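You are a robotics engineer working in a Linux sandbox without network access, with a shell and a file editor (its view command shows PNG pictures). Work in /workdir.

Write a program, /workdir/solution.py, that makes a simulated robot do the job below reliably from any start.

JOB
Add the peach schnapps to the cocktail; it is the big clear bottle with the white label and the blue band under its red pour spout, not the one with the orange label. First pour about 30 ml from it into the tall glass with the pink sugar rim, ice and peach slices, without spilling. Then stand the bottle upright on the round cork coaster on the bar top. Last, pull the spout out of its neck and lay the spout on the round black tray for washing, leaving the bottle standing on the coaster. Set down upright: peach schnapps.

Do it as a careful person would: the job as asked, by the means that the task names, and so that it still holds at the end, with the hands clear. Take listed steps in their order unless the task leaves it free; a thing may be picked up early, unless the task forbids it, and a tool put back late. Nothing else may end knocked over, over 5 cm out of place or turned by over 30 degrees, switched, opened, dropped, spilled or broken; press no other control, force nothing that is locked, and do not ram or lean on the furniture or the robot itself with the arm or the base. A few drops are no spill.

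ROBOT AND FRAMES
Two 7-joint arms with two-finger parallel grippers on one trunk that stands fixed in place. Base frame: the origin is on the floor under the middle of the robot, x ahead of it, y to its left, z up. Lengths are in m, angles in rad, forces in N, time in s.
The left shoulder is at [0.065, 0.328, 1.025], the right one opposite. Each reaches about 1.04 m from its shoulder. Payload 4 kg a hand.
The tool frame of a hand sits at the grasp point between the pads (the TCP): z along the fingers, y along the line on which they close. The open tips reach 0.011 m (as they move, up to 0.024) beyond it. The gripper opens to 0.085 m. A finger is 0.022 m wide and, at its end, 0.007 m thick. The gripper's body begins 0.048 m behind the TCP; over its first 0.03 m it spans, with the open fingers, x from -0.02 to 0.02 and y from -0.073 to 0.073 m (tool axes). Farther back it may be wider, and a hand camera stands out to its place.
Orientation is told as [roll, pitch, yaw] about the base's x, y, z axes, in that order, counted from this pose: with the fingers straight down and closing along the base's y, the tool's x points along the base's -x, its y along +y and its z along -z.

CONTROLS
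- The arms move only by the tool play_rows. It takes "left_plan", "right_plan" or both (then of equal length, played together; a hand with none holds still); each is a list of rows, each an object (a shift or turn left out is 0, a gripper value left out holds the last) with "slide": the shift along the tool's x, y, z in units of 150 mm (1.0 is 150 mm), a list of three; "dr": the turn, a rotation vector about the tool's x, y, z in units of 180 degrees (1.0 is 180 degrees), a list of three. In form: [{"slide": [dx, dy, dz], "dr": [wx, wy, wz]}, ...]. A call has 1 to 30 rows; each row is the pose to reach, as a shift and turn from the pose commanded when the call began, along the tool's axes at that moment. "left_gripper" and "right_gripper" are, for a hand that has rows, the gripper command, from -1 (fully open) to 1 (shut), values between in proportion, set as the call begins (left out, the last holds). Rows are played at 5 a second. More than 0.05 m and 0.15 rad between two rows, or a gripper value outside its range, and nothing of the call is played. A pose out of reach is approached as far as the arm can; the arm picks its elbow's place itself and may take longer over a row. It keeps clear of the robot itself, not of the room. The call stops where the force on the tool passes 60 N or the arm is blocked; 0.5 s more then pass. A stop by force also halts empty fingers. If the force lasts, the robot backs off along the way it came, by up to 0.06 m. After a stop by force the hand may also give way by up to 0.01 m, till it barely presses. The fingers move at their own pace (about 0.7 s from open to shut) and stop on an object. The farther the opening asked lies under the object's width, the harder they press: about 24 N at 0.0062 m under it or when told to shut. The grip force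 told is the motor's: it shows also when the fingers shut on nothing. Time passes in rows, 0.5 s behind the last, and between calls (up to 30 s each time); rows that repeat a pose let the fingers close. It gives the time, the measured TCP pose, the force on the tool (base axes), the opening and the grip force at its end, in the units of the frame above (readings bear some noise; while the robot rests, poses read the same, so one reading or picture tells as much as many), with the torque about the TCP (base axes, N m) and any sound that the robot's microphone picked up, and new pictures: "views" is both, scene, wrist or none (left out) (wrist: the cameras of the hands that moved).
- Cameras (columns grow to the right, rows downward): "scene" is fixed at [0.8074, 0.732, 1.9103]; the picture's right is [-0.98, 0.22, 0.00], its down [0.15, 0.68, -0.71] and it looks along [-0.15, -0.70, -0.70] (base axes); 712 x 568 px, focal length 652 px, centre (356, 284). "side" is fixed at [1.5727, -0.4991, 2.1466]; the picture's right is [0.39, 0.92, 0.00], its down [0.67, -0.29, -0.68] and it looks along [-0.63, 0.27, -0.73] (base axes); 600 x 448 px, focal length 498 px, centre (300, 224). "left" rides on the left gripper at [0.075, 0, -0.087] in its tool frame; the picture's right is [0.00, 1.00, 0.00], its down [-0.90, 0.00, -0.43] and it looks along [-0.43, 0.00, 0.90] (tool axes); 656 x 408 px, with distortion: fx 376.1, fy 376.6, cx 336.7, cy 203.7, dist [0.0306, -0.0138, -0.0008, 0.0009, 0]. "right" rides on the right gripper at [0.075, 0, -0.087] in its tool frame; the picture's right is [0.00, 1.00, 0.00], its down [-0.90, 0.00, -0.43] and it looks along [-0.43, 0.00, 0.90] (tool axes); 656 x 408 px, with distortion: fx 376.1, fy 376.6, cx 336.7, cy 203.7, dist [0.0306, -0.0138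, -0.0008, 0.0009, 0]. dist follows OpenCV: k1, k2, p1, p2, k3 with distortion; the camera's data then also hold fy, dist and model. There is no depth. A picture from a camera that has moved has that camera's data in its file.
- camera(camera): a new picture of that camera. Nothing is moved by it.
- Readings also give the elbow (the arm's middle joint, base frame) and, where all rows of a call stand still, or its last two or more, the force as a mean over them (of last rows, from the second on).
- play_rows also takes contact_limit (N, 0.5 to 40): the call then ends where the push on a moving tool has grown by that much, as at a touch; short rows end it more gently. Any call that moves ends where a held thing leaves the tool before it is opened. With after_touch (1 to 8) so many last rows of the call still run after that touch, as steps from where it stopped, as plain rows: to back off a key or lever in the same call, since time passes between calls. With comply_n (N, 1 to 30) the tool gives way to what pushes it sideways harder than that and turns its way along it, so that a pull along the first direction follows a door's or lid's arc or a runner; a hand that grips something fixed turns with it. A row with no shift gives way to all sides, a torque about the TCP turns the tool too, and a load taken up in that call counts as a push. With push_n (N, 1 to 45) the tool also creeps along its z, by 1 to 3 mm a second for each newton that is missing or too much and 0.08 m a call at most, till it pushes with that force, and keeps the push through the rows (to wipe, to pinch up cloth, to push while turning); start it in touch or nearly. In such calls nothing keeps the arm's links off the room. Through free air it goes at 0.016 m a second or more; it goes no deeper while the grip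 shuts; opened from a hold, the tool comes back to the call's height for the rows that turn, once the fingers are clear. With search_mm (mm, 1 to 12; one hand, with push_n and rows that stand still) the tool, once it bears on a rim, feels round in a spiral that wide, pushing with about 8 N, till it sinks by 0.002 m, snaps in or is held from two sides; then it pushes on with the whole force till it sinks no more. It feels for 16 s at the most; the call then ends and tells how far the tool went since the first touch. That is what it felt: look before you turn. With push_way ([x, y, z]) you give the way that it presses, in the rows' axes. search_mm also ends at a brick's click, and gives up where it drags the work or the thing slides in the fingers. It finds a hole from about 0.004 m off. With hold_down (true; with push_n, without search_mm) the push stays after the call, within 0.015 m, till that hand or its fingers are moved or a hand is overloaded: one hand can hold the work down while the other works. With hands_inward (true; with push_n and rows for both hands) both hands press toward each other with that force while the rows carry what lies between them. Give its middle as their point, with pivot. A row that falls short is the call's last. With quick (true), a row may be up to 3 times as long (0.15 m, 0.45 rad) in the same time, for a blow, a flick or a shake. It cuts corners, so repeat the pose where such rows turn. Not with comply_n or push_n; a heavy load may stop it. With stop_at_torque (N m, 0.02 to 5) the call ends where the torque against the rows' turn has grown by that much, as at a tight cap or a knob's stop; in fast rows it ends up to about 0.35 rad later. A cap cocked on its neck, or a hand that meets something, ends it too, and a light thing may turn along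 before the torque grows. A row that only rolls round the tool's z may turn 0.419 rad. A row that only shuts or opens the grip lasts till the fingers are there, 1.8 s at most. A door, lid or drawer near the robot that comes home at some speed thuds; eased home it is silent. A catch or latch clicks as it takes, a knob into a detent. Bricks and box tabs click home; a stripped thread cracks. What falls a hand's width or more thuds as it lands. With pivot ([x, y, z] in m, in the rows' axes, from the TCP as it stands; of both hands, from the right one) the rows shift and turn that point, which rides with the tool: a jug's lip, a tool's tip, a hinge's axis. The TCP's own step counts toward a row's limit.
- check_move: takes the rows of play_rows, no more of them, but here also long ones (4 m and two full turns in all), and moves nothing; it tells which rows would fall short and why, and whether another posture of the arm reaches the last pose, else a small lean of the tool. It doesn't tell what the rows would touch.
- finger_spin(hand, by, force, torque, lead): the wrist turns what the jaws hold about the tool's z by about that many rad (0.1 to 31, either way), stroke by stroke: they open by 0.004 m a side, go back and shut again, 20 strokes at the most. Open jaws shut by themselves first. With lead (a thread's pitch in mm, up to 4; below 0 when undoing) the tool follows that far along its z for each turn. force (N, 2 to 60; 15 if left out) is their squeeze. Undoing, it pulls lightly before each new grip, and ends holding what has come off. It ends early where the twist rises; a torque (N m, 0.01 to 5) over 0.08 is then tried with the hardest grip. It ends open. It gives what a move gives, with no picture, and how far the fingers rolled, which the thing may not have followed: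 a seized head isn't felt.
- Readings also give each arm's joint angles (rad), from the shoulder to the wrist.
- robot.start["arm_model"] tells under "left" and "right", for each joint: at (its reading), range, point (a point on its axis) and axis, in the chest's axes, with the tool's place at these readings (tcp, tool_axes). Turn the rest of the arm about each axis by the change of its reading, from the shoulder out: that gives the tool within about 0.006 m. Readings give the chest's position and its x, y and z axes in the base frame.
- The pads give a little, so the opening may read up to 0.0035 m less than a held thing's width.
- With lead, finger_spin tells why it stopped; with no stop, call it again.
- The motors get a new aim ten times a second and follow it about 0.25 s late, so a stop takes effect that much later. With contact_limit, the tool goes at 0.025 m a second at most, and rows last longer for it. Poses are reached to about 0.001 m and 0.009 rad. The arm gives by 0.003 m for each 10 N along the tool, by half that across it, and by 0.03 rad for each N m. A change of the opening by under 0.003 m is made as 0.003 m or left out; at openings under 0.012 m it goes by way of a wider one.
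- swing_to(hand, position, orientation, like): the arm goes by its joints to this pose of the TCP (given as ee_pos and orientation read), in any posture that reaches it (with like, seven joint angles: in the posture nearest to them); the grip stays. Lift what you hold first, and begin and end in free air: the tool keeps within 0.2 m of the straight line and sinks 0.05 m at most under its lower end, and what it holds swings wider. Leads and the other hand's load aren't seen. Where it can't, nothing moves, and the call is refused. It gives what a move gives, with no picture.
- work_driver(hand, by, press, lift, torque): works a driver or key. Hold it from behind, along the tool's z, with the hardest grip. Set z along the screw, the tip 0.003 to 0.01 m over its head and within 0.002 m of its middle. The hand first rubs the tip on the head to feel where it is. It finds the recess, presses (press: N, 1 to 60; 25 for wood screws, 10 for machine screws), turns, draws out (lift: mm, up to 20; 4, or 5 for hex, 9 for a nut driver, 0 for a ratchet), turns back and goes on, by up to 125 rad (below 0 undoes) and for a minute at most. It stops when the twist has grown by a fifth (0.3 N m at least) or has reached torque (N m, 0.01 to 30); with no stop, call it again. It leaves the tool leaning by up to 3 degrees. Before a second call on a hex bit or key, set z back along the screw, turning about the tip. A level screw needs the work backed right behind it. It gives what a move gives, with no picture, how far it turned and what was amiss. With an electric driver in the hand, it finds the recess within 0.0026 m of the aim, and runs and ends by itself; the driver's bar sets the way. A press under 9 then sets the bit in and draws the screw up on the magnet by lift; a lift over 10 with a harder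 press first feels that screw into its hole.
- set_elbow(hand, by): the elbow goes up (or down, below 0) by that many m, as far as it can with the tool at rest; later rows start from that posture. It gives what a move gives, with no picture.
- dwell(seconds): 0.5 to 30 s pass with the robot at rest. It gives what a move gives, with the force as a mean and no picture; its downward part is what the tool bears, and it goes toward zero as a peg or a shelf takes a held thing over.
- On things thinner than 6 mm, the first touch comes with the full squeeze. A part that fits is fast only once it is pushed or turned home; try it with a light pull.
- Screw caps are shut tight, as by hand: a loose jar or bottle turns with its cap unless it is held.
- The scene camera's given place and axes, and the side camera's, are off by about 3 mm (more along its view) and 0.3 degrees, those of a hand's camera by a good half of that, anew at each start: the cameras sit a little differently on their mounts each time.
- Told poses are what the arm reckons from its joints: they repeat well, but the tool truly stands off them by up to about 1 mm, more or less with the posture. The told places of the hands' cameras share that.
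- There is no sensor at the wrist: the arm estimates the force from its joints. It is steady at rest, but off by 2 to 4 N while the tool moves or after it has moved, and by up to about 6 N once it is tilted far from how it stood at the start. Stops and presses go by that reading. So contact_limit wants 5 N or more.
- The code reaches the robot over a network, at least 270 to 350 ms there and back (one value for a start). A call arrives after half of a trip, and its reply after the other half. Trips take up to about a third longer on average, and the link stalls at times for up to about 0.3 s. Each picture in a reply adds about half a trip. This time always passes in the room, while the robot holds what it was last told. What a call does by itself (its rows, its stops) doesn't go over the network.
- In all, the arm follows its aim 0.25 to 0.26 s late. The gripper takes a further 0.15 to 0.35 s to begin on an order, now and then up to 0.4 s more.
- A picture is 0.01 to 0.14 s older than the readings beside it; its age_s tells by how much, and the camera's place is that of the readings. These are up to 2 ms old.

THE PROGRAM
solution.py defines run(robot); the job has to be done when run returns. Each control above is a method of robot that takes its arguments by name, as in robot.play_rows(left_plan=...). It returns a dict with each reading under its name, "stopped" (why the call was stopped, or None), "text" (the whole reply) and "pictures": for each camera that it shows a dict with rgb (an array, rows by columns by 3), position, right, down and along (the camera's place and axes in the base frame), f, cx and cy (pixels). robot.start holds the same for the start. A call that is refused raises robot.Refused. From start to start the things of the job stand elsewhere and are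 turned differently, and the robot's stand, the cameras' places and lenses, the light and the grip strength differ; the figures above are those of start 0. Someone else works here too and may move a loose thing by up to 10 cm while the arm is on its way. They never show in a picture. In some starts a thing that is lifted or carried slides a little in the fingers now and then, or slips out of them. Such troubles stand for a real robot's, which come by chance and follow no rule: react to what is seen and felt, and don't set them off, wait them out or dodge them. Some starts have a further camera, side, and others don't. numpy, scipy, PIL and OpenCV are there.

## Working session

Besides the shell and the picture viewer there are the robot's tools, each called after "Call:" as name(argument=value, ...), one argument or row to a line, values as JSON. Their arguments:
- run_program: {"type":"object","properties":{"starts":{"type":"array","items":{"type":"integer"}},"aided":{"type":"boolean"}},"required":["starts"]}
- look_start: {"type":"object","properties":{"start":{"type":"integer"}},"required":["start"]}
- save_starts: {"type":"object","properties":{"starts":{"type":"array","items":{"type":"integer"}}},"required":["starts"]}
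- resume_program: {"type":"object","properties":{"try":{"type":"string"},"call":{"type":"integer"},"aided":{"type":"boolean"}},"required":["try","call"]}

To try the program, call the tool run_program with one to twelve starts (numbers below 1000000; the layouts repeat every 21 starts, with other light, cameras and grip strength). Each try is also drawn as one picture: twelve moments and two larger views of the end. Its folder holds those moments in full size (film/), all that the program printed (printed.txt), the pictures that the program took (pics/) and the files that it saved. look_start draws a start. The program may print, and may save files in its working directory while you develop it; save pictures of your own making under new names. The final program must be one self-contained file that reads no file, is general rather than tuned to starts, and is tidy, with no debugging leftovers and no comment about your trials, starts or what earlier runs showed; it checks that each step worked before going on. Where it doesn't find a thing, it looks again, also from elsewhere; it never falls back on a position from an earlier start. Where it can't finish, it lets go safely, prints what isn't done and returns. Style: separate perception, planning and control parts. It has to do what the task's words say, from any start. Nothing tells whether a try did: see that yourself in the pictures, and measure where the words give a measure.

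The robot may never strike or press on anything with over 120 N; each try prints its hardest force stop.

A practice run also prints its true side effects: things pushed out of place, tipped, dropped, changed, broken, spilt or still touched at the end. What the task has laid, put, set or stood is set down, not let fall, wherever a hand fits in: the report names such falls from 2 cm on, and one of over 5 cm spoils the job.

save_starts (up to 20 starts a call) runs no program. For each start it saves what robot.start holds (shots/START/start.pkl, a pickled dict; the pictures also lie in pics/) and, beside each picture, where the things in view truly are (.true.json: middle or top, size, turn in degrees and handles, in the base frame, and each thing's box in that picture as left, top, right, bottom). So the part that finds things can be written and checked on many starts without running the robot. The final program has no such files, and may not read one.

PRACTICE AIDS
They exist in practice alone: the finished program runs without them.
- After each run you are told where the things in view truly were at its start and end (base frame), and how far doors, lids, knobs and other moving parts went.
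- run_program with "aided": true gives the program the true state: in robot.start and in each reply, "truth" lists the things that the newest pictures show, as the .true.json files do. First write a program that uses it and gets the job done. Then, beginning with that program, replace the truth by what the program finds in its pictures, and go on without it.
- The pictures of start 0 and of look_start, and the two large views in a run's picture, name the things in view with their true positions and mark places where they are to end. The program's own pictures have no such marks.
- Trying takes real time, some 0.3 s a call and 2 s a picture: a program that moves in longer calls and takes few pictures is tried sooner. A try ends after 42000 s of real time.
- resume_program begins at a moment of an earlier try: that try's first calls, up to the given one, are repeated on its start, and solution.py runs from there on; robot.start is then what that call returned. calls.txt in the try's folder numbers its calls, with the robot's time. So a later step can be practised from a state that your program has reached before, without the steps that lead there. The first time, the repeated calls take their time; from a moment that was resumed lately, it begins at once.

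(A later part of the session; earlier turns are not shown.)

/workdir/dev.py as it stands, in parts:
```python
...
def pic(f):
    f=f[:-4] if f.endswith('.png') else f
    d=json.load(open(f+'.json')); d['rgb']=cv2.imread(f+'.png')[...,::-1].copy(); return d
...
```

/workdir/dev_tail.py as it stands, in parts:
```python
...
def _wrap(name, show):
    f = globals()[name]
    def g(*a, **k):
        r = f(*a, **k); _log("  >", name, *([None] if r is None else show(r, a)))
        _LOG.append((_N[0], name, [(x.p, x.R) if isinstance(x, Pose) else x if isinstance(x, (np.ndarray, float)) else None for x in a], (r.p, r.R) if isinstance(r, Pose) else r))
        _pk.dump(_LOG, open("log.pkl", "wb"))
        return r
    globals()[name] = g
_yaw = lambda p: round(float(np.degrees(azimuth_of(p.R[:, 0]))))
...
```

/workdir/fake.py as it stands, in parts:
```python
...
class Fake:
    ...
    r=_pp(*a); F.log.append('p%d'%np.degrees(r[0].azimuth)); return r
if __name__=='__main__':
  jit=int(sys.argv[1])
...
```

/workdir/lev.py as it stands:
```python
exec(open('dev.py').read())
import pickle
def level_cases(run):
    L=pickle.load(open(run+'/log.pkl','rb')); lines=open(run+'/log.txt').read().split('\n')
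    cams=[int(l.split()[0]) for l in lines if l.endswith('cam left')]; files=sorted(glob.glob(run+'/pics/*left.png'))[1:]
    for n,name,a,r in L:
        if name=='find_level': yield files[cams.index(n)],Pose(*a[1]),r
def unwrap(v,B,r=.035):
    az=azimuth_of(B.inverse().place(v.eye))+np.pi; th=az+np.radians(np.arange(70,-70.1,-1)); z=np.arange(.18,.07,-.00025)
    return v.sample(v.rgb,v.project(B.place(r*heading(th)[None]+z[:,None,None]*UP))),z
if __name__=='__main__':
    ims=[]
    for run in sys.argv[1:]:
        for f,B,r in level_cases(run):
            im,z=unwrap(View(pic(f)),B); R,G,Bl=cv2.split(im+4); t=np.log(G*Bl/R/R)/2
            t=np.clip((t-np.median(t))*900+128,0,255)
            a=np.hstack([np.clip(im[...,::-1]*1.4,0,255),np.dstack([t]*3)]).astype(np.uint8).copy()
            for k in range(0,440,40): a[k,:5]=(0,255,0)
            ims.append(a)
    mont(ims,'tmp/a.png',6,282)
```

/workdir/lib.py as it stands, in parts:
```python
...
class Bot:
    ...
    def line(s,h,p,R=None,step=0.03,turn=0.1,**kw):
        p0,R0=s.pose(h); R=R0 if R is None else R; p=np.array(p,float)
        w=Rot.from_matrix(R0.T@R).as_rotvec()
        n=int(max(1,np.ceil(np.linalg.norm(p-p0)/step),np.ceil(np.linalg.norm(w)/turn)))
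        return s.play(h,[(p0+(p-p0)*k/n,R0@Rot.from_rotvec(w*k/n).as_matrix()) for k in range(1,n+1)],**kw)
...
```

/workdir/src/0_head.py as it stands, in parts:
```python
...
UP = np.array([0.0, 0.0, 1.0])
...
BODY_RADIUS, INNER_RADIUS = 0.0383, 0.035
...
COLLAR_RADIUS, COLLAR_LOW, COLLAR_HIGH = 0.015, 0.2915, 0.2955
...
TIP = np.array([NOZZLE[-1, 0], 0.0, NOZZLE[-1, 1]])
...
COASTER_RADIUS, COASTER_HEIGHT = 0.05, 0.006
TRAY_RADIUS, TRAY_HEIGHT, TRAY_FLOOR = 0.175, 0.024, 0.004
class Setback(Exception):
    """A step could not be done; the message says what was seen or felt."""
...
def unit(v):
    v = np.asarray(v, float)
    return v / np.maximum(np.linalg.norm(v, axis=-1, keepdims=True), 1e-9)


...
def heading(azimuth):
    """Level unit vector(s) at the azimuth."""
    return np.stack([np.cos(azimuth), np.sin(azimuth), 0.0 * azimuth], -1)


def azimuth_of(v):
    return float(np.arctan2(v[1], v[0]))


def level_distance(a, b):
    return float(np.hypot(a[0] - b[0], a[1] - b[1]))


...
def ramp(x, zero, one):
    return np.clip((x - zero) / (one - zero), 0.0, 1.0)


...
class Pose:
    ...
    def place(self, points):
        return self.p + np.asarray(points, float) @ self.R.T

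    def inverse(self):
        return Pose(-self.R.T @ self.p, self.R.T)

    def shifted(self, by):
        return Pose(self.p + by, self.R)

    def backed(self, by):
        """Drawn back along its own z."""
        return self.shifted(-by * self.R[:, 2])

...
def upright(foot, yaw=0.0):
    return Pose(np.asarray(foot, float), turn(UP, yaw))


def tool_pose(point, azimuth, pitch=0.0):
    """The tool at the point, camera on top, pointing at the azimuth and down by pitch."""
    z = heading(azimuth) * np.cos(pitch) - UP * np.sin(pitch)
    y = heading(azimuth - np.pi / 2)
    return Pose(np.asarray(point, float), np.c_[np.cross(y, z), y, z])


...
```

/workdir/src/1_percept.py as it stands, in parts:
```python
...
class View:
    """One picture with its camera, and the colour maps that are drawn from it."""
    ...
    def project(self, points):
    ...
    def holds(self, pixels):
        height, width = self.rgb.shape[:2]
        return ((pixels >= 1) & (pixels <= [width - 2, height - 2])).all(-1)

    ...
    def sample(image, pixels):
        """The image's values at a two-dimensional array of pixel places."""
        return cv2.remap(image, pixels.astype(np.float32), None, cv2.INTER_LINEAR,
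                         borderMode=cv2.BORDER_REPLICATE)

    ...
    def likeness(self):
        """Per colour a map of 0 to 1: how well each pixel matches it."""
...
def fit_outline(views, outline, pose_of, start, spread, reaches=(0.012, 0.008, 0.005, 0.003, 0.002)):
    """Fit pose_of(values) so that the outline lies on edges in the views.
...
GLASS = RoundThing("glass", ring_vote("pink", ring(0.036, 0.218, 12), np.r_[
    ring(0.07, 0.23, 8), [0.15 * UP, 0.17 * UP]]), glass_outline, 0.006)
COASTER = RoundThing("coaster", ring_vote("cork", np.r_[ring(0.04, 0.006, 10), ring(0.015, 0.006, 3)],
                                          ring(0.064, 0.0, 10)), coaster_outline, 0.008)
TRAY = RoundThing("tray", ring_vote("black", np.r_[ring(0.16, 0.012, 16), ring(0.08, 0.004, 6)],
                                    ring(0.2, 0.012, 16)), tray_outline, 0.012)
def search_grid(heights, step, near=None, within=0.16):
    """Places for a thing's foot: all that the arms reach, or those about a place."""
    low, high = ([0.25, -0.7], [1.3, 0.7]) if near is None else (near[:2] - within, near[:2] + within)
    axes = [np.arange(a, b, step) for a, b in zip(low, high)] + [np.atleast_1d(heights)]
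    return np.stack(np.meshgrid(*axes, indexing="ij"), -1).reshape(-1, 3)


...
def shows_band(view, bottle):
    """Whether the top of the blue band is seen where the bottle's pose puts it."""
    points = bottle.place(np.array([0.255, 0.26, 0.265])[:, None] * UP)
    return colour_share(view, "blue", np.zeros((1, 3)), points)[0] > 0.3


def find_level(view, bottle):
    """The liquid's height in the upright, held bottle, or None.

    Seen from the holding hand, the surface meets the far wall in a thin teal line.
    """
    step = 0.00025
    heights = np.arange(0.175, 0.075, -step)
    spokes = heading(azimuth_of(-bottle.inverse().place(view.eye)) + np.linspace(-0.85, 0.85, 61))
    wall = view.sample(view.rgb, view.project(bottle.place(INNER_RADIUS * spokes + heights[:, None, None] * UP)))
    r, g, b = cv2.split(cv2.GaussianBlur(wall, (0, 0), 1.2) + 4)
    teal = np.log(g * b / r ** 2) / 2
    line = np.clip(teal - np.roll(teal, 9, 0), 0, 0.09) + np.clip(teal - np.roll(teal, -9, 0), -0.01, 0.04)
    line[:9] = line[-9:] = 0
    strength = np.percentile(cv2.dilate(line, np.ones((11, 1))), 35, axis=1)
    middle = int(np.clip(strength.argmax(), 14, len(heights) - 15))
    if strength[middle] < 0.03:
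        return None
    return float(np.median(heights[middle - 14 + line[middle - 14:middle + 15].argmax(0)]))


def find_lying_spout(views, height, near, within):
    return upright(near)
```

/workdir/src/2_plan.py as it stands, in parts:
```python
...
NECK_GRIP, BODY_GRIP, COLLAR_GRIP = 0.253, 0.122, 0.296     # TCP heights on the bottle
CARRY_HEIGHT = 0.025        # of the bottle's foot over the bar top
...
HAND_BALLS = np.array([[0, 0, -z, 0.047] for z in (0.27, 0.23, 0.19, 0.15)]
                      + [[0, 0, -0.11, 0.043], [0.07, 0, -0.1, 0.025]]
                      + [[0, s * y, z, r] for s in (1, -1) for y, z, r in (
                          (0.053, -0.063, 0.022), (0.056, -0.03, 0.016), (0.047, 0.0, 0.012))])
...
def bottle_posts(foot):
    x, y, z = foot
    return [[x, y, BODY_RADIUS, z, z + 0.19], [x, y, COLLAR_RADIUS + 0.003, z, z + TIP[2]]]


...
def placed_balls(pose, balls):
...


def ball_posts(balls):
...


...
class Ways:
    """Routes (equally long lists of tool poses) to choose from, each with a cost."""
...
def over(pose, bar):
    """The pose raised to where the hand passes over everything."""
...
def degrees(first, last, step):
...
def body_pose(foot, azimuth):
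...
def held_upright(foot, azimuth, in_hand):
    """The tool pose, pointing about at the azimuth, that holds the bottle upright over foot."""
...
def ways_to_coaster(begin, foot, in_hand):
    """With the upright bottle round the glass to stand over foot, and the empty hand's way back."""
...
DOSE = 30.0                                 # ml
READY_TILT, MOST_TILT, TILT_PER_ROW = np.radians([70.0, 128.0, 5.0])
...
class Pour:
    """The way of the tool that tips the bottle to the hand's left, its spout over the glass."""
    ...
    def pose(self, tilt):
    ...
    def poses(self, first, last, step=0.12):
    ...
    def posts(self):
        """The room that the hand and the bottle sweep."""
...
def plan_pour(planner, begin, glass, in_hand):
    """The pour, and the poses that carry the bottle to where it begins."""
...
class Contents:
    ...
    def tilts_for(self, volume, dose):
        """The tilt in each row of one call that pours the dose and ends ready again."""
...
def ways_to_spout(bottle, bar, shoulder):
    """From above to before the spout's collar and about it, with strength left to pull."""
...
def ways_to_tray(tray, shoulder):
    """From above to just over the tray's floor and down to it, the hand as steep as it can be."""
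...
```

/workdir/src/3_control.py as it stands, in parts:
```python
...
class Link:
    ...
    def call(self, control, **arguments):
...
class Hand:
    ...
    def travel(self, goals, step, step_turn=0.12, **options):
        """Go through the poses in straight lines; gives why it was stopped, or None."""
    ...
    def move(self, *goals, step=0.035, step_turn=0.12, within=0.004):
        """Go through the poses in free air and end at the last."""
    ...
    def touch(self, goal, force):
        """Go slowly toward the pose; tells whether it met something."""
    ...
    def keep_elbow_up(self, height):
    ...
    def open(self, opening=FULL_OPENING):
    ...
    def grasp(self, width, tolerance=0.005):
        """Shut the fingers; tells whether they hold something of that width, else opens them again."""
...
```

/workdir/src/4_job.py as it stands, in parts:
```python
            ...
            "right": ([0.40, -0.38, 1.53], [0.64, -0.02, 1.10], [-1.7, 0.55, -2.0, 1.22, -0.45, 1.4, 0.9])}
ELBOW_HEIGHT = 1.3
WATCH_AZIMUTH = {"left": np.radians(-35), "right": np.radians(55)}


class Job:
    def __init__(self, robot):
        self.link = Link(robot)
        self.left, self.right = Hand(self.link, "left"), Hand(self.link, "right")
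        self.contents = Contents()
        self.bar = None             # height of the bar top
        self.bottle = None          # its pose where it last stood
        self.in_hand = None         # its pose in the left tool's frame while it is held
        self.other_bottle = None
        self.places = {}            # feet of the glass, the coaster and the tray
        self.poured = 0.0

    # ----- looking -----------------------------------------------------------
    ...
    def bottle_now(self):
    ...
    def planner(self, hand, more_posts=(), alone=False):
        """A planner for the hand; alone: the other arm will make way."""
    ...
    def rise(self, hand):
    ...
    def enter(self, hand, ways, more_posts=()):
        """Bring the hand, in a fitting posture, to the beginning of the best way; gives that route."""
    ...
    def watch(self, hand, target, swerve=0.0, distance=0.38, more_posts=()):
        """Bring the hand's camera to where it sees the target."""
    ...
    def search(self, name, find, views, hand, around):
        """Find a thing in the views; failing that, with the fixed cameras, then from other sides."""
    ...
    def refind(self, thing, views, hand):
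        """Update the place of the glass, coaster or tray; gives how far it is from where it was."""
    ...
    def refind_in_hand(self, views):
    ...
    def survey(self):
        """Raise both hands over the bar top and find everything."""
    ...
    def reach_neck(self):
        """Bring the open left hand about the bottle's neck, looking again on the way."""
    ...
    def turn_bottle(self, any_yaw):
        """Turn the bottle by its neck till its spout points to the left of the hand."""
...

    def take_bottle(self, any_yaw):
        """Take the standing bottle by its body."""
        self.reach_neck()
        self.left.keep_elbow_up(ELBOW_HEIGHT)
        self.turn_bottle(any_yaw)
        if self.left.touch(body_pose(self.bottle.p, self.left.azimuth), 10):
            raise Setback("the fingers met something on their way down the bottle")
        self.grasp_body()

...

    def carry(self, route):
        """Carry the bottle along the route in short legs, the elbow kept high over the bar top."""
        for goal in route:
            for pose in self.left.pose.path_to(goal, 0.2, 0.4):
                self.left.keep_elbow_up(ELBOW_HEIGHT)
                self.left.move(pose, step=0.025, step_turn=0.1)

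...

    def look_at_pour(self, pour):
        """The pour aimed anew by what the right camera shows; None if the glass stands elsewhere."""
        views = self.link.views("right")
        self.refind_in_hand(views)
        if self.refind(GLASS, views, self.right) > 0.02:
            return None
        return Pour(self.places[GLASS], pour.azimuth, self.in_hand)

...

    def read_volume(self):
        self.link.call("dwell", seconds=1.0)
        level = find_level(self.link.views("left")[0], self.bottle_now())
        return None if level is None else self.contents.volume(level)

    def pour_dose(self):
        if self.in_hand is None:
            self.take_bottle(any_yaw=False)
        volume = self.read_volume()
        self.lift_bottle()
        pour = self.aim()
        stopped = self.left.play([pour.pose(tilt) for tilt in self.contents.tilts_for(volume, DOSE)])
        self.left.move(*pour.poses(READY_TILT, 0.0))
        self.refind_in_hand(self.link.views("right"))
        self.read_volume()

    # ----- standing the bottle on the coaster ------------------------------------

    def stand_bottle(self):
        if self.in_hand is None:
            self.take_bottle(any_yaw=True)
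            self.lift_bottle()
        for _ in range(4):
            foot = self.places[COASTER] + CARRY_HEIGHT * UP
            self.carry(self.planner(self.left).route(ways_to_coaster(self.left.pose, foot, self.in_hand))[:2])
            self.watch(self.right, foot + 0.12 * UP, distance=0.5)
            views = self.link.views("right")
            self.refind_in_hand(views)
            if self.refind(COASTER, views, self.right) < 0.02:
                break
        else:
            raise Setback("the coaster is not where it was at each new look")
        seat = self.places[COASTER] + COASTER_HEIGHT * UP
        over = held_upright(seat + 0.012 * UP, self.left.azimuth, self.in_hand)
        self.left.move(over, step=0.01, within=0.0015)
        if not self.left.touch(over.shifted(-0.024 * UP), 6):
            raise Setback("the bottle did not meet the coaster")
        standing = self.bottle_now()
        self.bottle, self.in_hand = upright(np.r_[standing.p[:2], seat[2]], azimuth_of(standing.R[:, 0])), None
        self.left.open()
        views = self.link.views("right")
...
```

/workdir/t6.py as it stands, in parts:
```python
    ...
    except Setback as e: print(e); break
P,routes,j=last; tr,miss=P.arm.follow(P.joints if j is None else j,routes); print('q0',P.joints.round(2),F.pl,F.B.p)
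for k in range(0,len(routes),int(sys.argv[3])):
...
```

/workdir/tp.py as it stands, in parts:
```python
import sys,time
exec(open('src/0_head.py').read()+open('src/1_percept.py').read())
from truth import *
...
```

View /workdir/tmp/a.png

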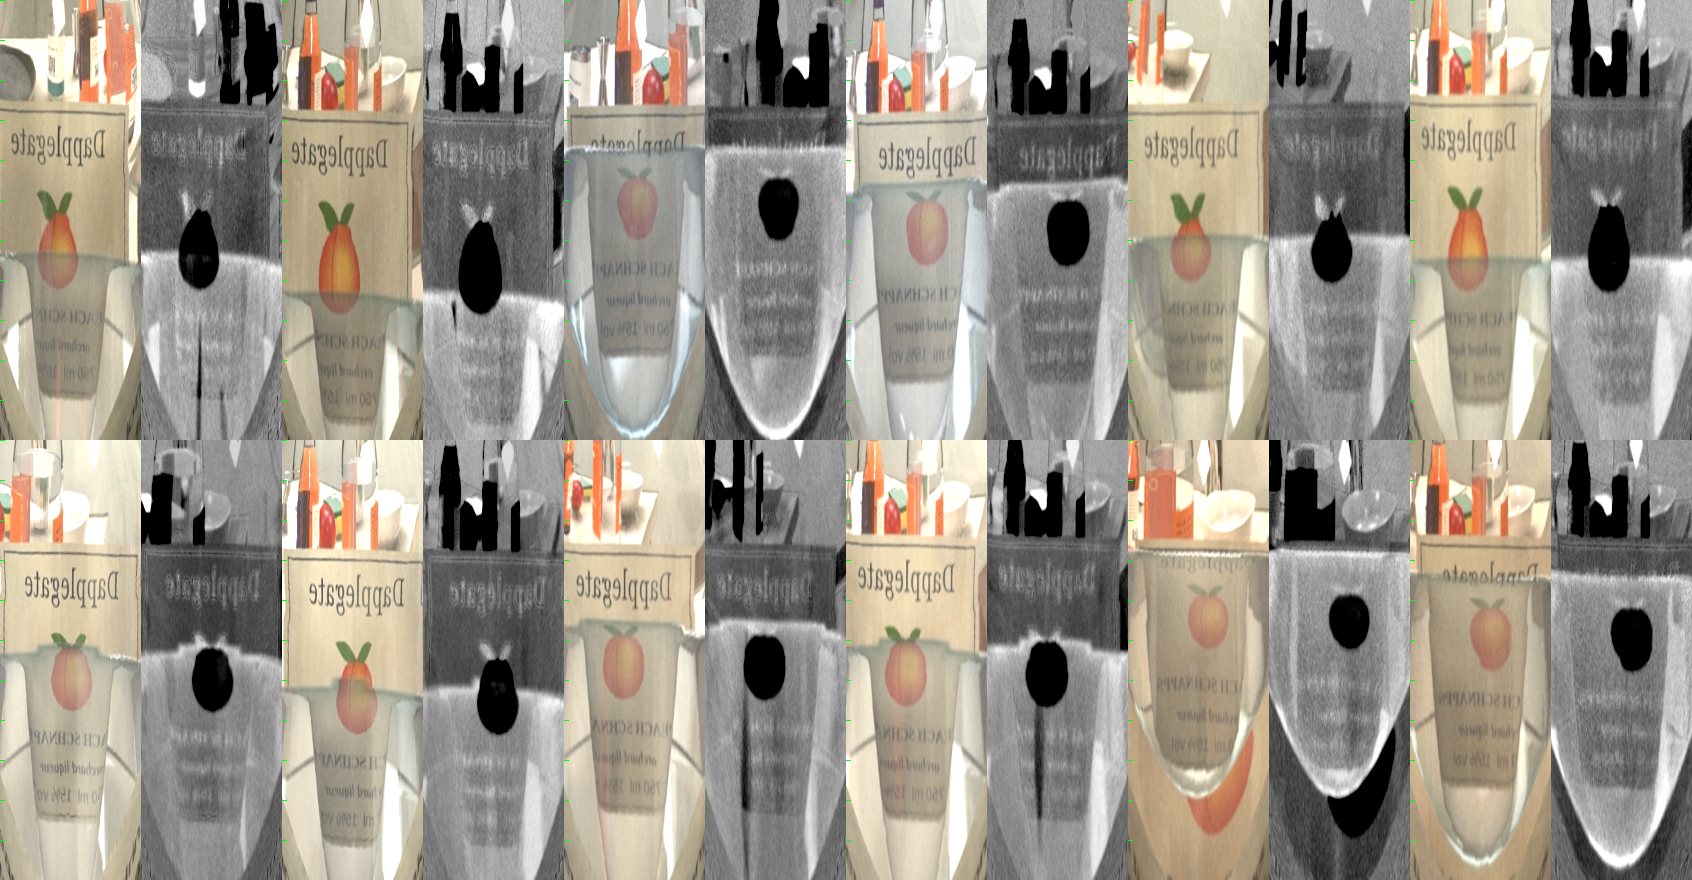

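```bash
cd /workdir && python3 - <<'E'
s=open('src/1_percept.py').read()
s=s.replace('''    line[:9] = line[-9:] = 0
    strength = np.percentile(cv2.dilate(line, np.ones((11, 1))), 35, axis=1)
''','''    line *= ramp(teal - np.percentile(teal, 70), -0.04, 0.0)
    line[:9] = line[-9:] = 0
    strength = cv2.dilate(line, np.ones((11, 1))).mean(1)
''').replace("    if strength[middle] < 0.03:","    if strength[middle] < 0.04:")
s=s.replace('''    return float(np.median(heights[middle - 14 + line[middle - 14:middle + 15].argmax(0)]))''','''    near = line[middle - 14:middle + 15]
    return float(np.median(heights[middle - 14 + near.argmax(0)][near.max(0) >= strength[middle] / 2]))''')
a=s.index('def find_lying_spout')
s=s[:a]+'''def band_stands_at(views, foot):
    """Whether the blue band is seen where the bottle has it when it stands on foot."""
    fit = fit_outline(views, band_outline, upright, foot, [0.01, 0.01, 0.002])
    return fit.best > 0.4 and level_distance(fit.pose.p, foot) < 0.015


def find_lying_spout(views, floor, near, within):
    """The spout that lies on the floor's height about a place, or None.

    The pose is at its collar, with x toward the nozzle.  It is the one slim red
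    shape of that length when the pictures are redrawn as seen from above.
    """
    cell = 0.0015
    grid = search_grid(floor + 0.011, cell, near, within)
    side = int(round(np.sqrt(len(grid))))
    grid = grid.reshape(side, side, 3)
    found = []
    for view in views:
        pixels = view.project(grid)
        red = view.sample(view.likeness["red"], pixels) * view.holds(pixels) > 0.4
        count, labels = cv2.connectedComponents(red.astype(np.uint8))
        for label in range(1, count):
            points = grid[labels == label]
            if not 0.0006 < len(points) * cell ** 2 < 0.003:
                continue
            middle = points.mean(0)
            spreads, axes = np.linalg.eigh(np.cov((points - middle)[:, :2].T))
            breadth, length = np.sqrt(spreads)
            if 0.012 < length < 0.027 and breadth < min(0.011, 0.62 * length):
                steepness = unit(view.eye - middle)[2]
                found.append((steepness - level_distance(middle, near), upright(middle, azimuth_of(axes[:, 1]))))
    return max(found, key=lambda f: f[0])[1] if found else None
'''
s=s.replace('''    The pose is at its collar, with x toward the nozzle.  It is the one slim red
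    shape of that length when the pictures are redrawn as seen from above.''','''    The pose is at its middle, with x along it.  It is the slim red shape of that
    size when the pictures are redrawn as seen from above.''')
s=s.replace('''    low, high = ([0.25, -0.7], [1.3, 0.7]) if near is None else (near[:2] - within, near[:2] + within)
    axes = [np.arange(a, b, step) for a, b in zip(low, high)] + [np.atleast_1d(heights)]
    return np.stack(np.meshgrid(*axes, indexing="ij"), -1).reshape(-1, 3)''','''    if near is None:
        axes = [np.arange(0.25, 1.3, step), np.arange(-0.7, 0.7, step)]
    else:
        axes = [middle + np.arange(-within, within, step) for middle in near[:2]]
    return np.stack(np.meshgrid(*axes, np.atleast_1d(heights), indexing="ij"), -1).reshape(-1, 3)''')
open('src/1_percept.py','w').write(s)

s=open('src/2_plan.py').read()
s=s.rstrip('\n')+'''


def ways_to_lying_spout(spout, bar):
    """From above down to the lying spout, the fingers closing across it."""
    routes, costs = [], []
    for along in (0.0, np.pi):
        for swerve in degrees(-30, 30, 15):
            for pitch in degrees(40, 90, 10):
                azimuth = azimuth_of(spout.R[:, 0]) + along + swerve
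                down = tool_pose(np.r_[spout.p[:2], bar + 0.02], azimuth, pitch)
                above = down.backed(0.09)
                top = over(tool_pose(above.p - 0.05 * heading(azimuth), azimuth, pitch / 2), bar)
                routes.append([top, above, down])
                costs.append(0.03 * abs(swerve) + 0.01 * abs(pitch - 1.1))
    return Ways("the lying spout", routes, costs)
'''
open('src/2_plan.py','w').write(s)

s=open('src/4_job.py').read()
a=s.index('    def read_volume'); 
s=s[:a]+'''    def read_volume(self):
        """What the upright bottle in the hand holds, in ml, or None."""
        self.link.call("dwell", seconds=1.0)
        level = find_level(self.link.views("left")[0], self.bottle_now())
        return None if level is None else self.contents.volume(level)

    def pour_dose(self):
        """Pour what is missing in one timed tilt, and see that the level has sunk."""
        self.hold_bottle(any_yaw=False)
        before = self.read_volume() or self.read_volume()
        volume = before or self.contents.volume(BODY_GRIP)
        self.lift_bottle()
        self.aim()
        tilts = self.contents.tilts_for(volume, DOSE - self.poured)
        earlier, self.poured = self.poured, DOSE
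        stopped = self.left.play([self.pour.pose(tilt) for tilt in tilts])
        self.straighten()
        self.refind_in_hand(self.link.views("right"))
        after = self.read_volume()
        if before is None or after is None:
            print("The level in the bottle is not to be seen; the dose is by time alone.")
        elif stopped or before - after < 0.25 * (DOSE - earlier):
            self.poured = earlier + max(before - after, 0.0)
            raise Setback(f"the level has sunk by only {self.poured:.0f} ml")

    # ----- standing the bottle down ----------------------------------------------

    def stand_on(self, seat):
        """Lower the held bottle till it stands on the seat, and open the hand."""
        above = held_upright(seat + 0.012 * UP, self.left.azimuth, self.in_hand)
        self.left.move(above, step=0.01, within=0.0015)
        if not self.left.touch(above.shifted(-0.03 * UP), 6):
            raise Setback("the bottle did not meet what it should stand on")
        standing = self.bottle_now()
        self.bottle, self.in_hand = upright(np.r_[standing.p[:2], seat[2]], azimuth_of(standing.R[:, 0])), None
        self.left.open()

    def stand_here(self):
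        """Stand the held bottle on the bar top where it is, clear of the coaster's edge."""
        coaster = self.places[COASTER]
        away = np.r_[self.bottle_now().p[:2], self.bar] - coaster
        self.stand_on(coaster + unit(away) * max(np.linalg.norm(away), COASTER_RADIUS + BODY_RADIUS + 0.006))

    def stand_on_coaster(self):
        self.hold_bottle(any_yaw=True)
        if self.bottle_now().p[2] < self.bar + CARRY_HEIGHT - 0.006:
            self.lift_bottle()
        for _ in range(4):
            foot = self.places[COASTER] + CARRY_HEIGHT * UP
            self.carry(self.planner(self.left).route(ways_to_coaster(self.left.pose, foot, self.in_hand))[:2])
            self.watch(self.right, foot + 0.12 * UP, distance=0.5)
            views = self.link.views("right")
            self.refind_in_hand(views)
            if self.refind(COASTER, views, self.right) < 0.02:
                break
        else:
            raise Setback("the coaster is not where it was at each new look")
        self.stand_on(self.places[COASTER] + COASTER_HEIGHT * UP)
        views = self.link.views("right")
        self.refind(COASTER, views, self.right)
        if not self.on_coaster() or not band_stands_at(views, self.bottle.p):
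            raise Setback("the bottle does not stand on the middle of the coaster")

    def on_coaster(self):
        return self.in_hand is None and level_distance(self.bottle.p, self.places[COASTER]) < 0.013

    # ----- the spout -------------------------------------------------------------

    def pull_spout(self):
        """The left hand holds the bottle on the coaster while the right hand draws the spout out."""
        self.hold_bottle(any_yaw=True)
        _, before, grip = self.enter(self.right, ways_to_spout(self.bottle, self.bar, self.right.arm.shoulder))
        self.right.move(before)
        self.refind_in_hand(self.link.views("right"))
        grip = grip.shifted(self.bottle_now().place(COLLAR_GRIP * UP) - self.bottle.place(COLLAR_GRIP * UP))
        self.right.move(grip, step=0.02, within=0.001)
        if not self.right.grasp(2 * COLLAR_RADIUS, 0.004):
            raise Setback("the fingers did not close on the spout's collar")
        hanging = self.right.pose.inverse() * self.bottle_now()
        self.right.travel([grip.shifted(0.04 * UP)], 0.003)
        if self.right.pose.p[2] < grip.p[2] + 0.03 or shows_band(self.link.views("right")[0], self.right.pose * hanging):
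            self.right.touch(grip, 20)
            raise Setback("the spout did not come out")
        self.spout = "in hand"
        self.right.move(grip.shifted(0.08 * UP), step=0.015)
        self.stand_on_own()

    def stand_on_own(self):
        """Let go of the bottle that stands on the coaster, and draw the hand back."""
        self.in_hand = None
        self.left.open()
        self.left.move(self.left.pose.backed(0.08), step=0.02)

    def lay_spout(self):
        standing = bottle_posts(self.bottle.p)
        for _ in range(4):
            tray = self.places[TRAY]
            top, above, down = self.enter(self.right, ways_to_tray(tray, self.right.arm.shoulder), standing)
            self.watch(self.left, tray, distance=0.7, more_posts=ball_posts(placed_balls(above, HAND_BALLS)))
            if self.refind(TRAY, self.link.views("left"), self.left) > 0.02:
                continue
            self.right.move(above, step=0.025)
            if self.refind(TRAY, self.link.views("left"), self.left) < 0.02:
                break
            self.right.move(top)
        else:
            raise Setback("the tray is not where it was at each new look")
        self.right.move(down.shifted(0.03 * UP), step=0.015)
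        if not self.right.touch(down.shifted(-0.02 * UP), 5):
            raise Setback("the spout did not meet the tray")
        self.spout, self.spout_place = "loose", self.right.pose.p
        self.right.open(0.06)
        self.right.move(above, step=0.015)
        self.right.move(top)

    def look_for_spout(self, views):
        """Find the loose spout; it is done with if it lies on the tray."""
        near = np.r_[self.spout_place[:2], self.bar]
        lying = self.search("loose spout", lambda v: find_lying_spout(v, self.bar, near, 0.35), views, self.right, near)
        self.spout_place = lying.p
        if level_distance(lying.p, self.places[TRAY]) < TRAY_RADIUS - 0.025:
            self.spout = "on tray"
        return lying

    def fetch_spout(self):
        """See where the loose spout lies, and pick it up unless that is the tray."""
        lying = self.look_for_spout(self.link.views("right", "left"))
        if self.spout == "on tray":
            return
        self.watch(self.right, lying.p)
        lying = self.look_for_spout(self.link.views("right"))
        _, above, down = self.enter(self.right, ways_to_lying_spout(lying, self.bar), bottle_posts(self.bottle.p))
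        self.right.open(0.06)
        self.right.move(above)
        moved = self.look_for_spout(self.link.views("right")).p - lying.p
        if np.linalg.norm(moved) > 0.03:
            raise Setback("the loose spout is not where it was")
        self.right.move(above.shifted(moved), down.shifted(moved + 0.015 * UP), step=0.015)
        self.right.touch(down.shifted(moved), 8)
        if not self.right.grasp(0.024, 0.011):
            raise Setback("the fingers did not close on the lying spout")
        self.spout = "in hand"
        self.right.move(above.shifted(moved), step=0.015)

    # ----- order of work, and what to do after a setback ---------------------------

    def undone(self):
        """The parts of the job that are still to do, in their order, each with its step."""
        parts = [("pouring the schnapps", self.pour_dose, self.poured > DOSE - 5),
                 ("standing the bottle on the coaster", self.stand_on_coaster, self.on_coaster()),
                 ("pulling the spout", self.pull_spout, self.spout != "in bottle"),
                 ("laying the spout on the tray", self.lay_spout if self.spout == "in hand" else self.fetch_spout,
                  self.spout == "on tray")]
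        return [(name, step) for name, step, done in parts if not done]

    def recover(self):
        """Stand the bottle down, free the hands of all but a pulled spout, raise them and look anew."""
        if self.spout == "in hand" and self.right.held_width is None:
            self.spout, self.spout_place = "loose", self.right.pose.p
        if self.spout != "in hand":
            self.right.open()
        self.rise(self.right)
        if self.in_hand and self.left.held_width:
            self.straighten()
            if level_distance(self.bottle_now().p, self.places[COASTER]) < 0.013:
                self.stand_on(self.places[COASTER] + COASTER_HEIGHT * UP)
            else:
                self.stand_here()
        elif self.in_hand:
            fallen = self.bottle_now()
            self.bottle = upright(np.r_[fallen.p[:2], self.bar], azimuth_of(fallen.R[:, 0]))
        self.in_hand = self.pour = None
        self.left.open()
        if self.left.pose.p[2] < self.bar + NECK_GRIP - 0.02 and self.about_bottle():
            self.left.move(self.left.pose.backed(0.06), step=0.015)
        self.rise(self.left)

    def give_up(self):
        """Leave nothing in the hands: a pulled spout is laid down below the hand."""
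        if self.spout == "in hand":
            down = tool_pose(np.r_[self.right.pose.p[:2], self.bar], self.right.azimuth, 0.7)
            self.right.move(over(down, self.bar))
            self.right.touch(down, 5)
            self.right.open()
            self.rise(self.right)


def run(robot):
    job = Job(robot)
    try:
        job.survey()
    except Setback as setback:
        print(f"Nothing is done: {setback}.")
        return
    setbacks = 0
    while job.undone() and setbacks < MOST_SETBACKS:
        name, step = job.undone()[0]
        try:
            step()
        except Setback as setback:
            setbacks += 1
            print(f"Setback in {name}: {setback}.")
            try:
                job.recover()
            except Setback as trouble:
                print(f"Setback in freeing the hands: {trouble}.")
    if not job.undone():
        print("Done: the schnapps is poured, the bottle stands on the coaster, the spout lies on the tray.")
        return
    print("Not done: " + "; ".join(name for name, _ in job.undone()) + ".")
    try:
        job.give_up()
    except Setback as trouble:
        print(f"The spout could not be laid down: {trouble}.")
'''
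s=s.replace('''        self.poured = 0.0
''','''        self.pour = None            # the pour while the bottle is tipped
        self.poured = 0.0           # ml
        self.spout = "in bottle"    # then "in hand", "loose" or "on tray"
        self.spout_place = None
''')
s=s.replace("ELBOW_HEIGHT = 1.3\n","ELBOW_HEIGHT = 1.3\nMOST_SETBACKS = 6\n")
a=s.index('    def take_bottle'); b=s.index('    def carry(')
s=s[:a]+'''    def about_bottle(self):
        """Whether the left hand's fingers stand to both sides of the bottle."""
        return level_distance(self.left.pose.p, self.bottle.p) < 0.02 and self.left.pose.p[2] < self.bottle.p[2] + TIP[2]

    def hold_bottle(self, any_yaw):
        """Take the standing bottle by its body, unless it is in the hand."""
        if self.in_hand:
            return
        if not self.about_bottle():
            self.reach_neck()
            self.left.keep_elbow_up(ELBOW_HEIGHT)
            self.turn_bottle(any_yaw)
        if self.left.touch(body_pose(self.bottle.p, self.left.azimuth), 10):
            raise Setback("the fingers met something on their way down the bottle")
        if not self.left.grasp(2 * BODY_RADIUS):
            raise Setback("the fingers did not close on the bottle's body")
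        held = self.left.pose.inverse() * self.bottle
        self.in_hand = Pose(held.p * [1, 0, 1], held.R)

    def lift_bottle(self):
        """Have the bottle upright at the carrying height; take it anew if it has slid far in the fingers."""
        for _ in range(4):
            if abs(self.in_hand.inverse().p[2] - BODY_GRIP) > 0.02:
                self.stand_here()
                self.hold_bottle(any_yaw=True)
            foot = np.r_[self.bottle_now().p[:2], self.bar + CARRY_HEIGHT]
            self.left.move(held_upright(foot, self.left.azimuth, self.in_hand), step=0.008)
            self.refind_in_hand(self.link.views("right"))
            if not self.hangs_low():
                return
        raise Setback("the bottle does not rise with the hand")

    def hangs_low(self):
        return self.bottle_now().p[2] < self.bar + CARRY_HEIGHT - 0.006

'''+s[b:]
s=s.replace("if self.bottle_now().p[2] < self.bar + CARRY_HEIGHT - 0.006:\n            self.lift_bottle()","if self.hangs_low():\n            self.lift_bottle()")
a=s.index('    def look_at_pour'); b=s.index('    def read_volume')
s=s[:a]+'''    def glass_stays(self):
        """Look at the held bottle and the glass; tells whether the glass stands where it stood."""
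        views = self.link.views("right")
        self.refind_in_hand(views)
        return self.refind(GLASS, views, self.right) < 0.02

    def aim(self):
        """Bring the spout over the glass, the bottle tipped to just short of pouring."""
        for _ in range(5):
            pour, route = plan_pour(self.planner(self.left, alone=True), self.left.pose, self.places[GLASS], self.in_hand)
            between = (pour.glass + self.bottle_now().p + pour.pose(0.0).p) / 3
            self.watch(self.right, np.r_[between[:2], self.bar + 0.24], 0.25, 0.42, pour.posts())
            if self.refind(GLASS, self.link.views("right"), self.right) > 0.02:
                continue
            self.carry(route)
            if not self.glass_stays():
                continue
            if self.hangs_low():
                self.lift_bottle()
            self.pour = Pour(self.places[GLASS], pour.azimuth, self.in_hand)
            self.left.move(self.pour.pose(0.0), *self.pour.poses(0.0, READY_TILT))
            if self.glass_stays():
                self.pour = Pour(self.places[GLASS], pour.azimuth, self.in_hand)
                self.left.move(self.pour.pose(READY_TILT), within=0.002)
                return
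            self.straighten()
        raise Setback("the glass is not where it was at each new look")

    def straighten(self):
        """Bring a tipped bottle back upright along the way of the pour."""
        if self.pour:
            tilt = np.arccos(np.clip(self.bottle_now().R[2, 2], -1, 1))
            self.left.move(*Pour(self.pour.glass, self.pour.azimuth, self.in_hand).poses(tilt, 0.0))
            self.pour = None

'''+s[b:]
open('src/4_job.py','w').write(s)
s=open('dev_tail.py').read()
s+='''_wrap("band_stands_at", lambda r, a: (r,))
_wrap("find_lying_spout", lambda r, a: (r.p, _yaw(r)))
'''
open('dev_tail.py','w').write(s)
s=open('fake.py').read()
a=s.index("if __name__=='__main__':")
s=s[:a]+'''band_stands_at=lambda *a:True
find_lying_spout=lambda v,f,near,w:upright(near)
_n=[0]
def find_level(*a):
    _n[0]+=1; return 0.13 if _n[0]%2 else 0.122
def play(n,jit):
    global F
    F=Fake(n%21,jit,n); job=Job(F); _n[0]=0
    try:
        F.stage='surv'; job.survey()
        while job.undone():
            step=job.undone()[0][1]; F.stage=step.__name__[:4]; step()
    except Setback as e: return f'FAIL {F.stage} {e}'
    return 'ok'
if __name__=='__main__':
  jit=int(sys.argv[1])
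  for n in (map(int,sys.argv[2:]) if sys.argv[2:] else range(21)):
    t0=time.time(); res=play(n,jit)
    print(n,res,' '.join(F.log),{k:v for k,v in F.worst.items() if v[0]<(.012 if k[:4]=='ease' else .025)},'T%d cpu%d'%(F.t,time.time()-t0),flush=True)
'''
open('fake.py','w').write(s)
s=open('t6.py').read()
a=s.index("F=Fake("); b=s.index("P,routes,j=last")
s=s[:a]+"print(play(n,jit))\n"+s[b:]
open('t6.py','w').write(s)
E
python3 - <<'E'
exec(open('/workdir/lev.py').read().split("if __name__")[0])
for r in sorted(glob.glob('runs/009*')+glob.glob('runs/011*')):
    l=[find_level(View(pic(f)),B) for f,B,r_ in level_cases(r)]; print(r[5:],np.round(l,4),round((l[0]-l[1])*3850))
E
bash fk.sh 0 | cut -c1-150
```

```text
009_start0 [0.134 0.128] 22
009_start1 [0.139 0.133] 23
009_start20 [0.157 0.148] 34
011_start0 [0.134 0.129] 19
011_start1 [0.139 0.132] 29
011_start11 [0.12  0.114] 21
011_start15 [0.127 0.117] 38
011_start2 [0.115 0.104] 42
011_start20 [0.156 0.149] 28
011_start4 [0.152 0.145] 26
011_start9 [0.142 0.133] 35
0 ok n-84 b-64 p-55 b-60 F45 pitch43 {} T164 cpu2
1 ok n-84 n-84 b-44 p-55 b-69 F51 pitch51 {} T172 cpu2
2 ok n-10 b-30 p-45 b-49 F44 pitch35 {} T156 cpu2
3 ok n-84 b-69 p-55 b-69 F55 pitch43 {'GV': (0.021, 'pour')} T163 cpu2
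4 ok n-84 b-39 p-55 b-69 F58 pitch51 {} T163 cpu2
5 ok n-64 b-39 p-65 b-59 F62 pitch35 {'GV': (0.022, 'pour')} T158 cpu2
6 ok n-26 b-65 p-55 b-59 F49 pitch43 {} T160 cpu2
7 ok n-69 b-49 p-55 b-70 F53 pitch35 {} T163 cpu3
8 ok b-40 p-55 b-69 F58 pitch20 {} T153 cpu2
9 ok n-74 n-74 b-49 p-45 b-69 F56 pitch35 {} T170 cpu2
10 ok n-84 b-40 p-45 b-69 F56 pitch43 {} T163 cpu2
11 ok n-84 b-54 p-55 b-70 F55 pitch43 {} T164 cpu2
12 ok b-30 p-45 b-89 F55 pitch51 {'elbl': (-0.163, 'stan')} T154 cpu2
13 ok n24 n24 b14 p-55 b-69 F58 pitch51 {'GV': (0.022, 'pour')} T173 cpu2
14 ok b-39 p-55 b-80 F58 pitch59 {} T150 cpu2
15 ok b-64 p-55 b-59 F38 pitch51 {} T152 cpu2
16 ok b-64 p-55 b-69 F59 pitch51 {} T150 cpu2
17 ok n-84 b-39 p-55 b-90 F55 pitch59 {} T162 cpu2
18 ok b4 p-55 b-69 F58 pitch51 {} T151 cpu2
19 ok n-64 n-69 b-54 p-75 b-70 F53 pitch51 {'GV': (0.02, 'pour')} T174 cpu3
20 ok b-15 p-45 b-39 F29 pitch43 {} T150 cpu2
```

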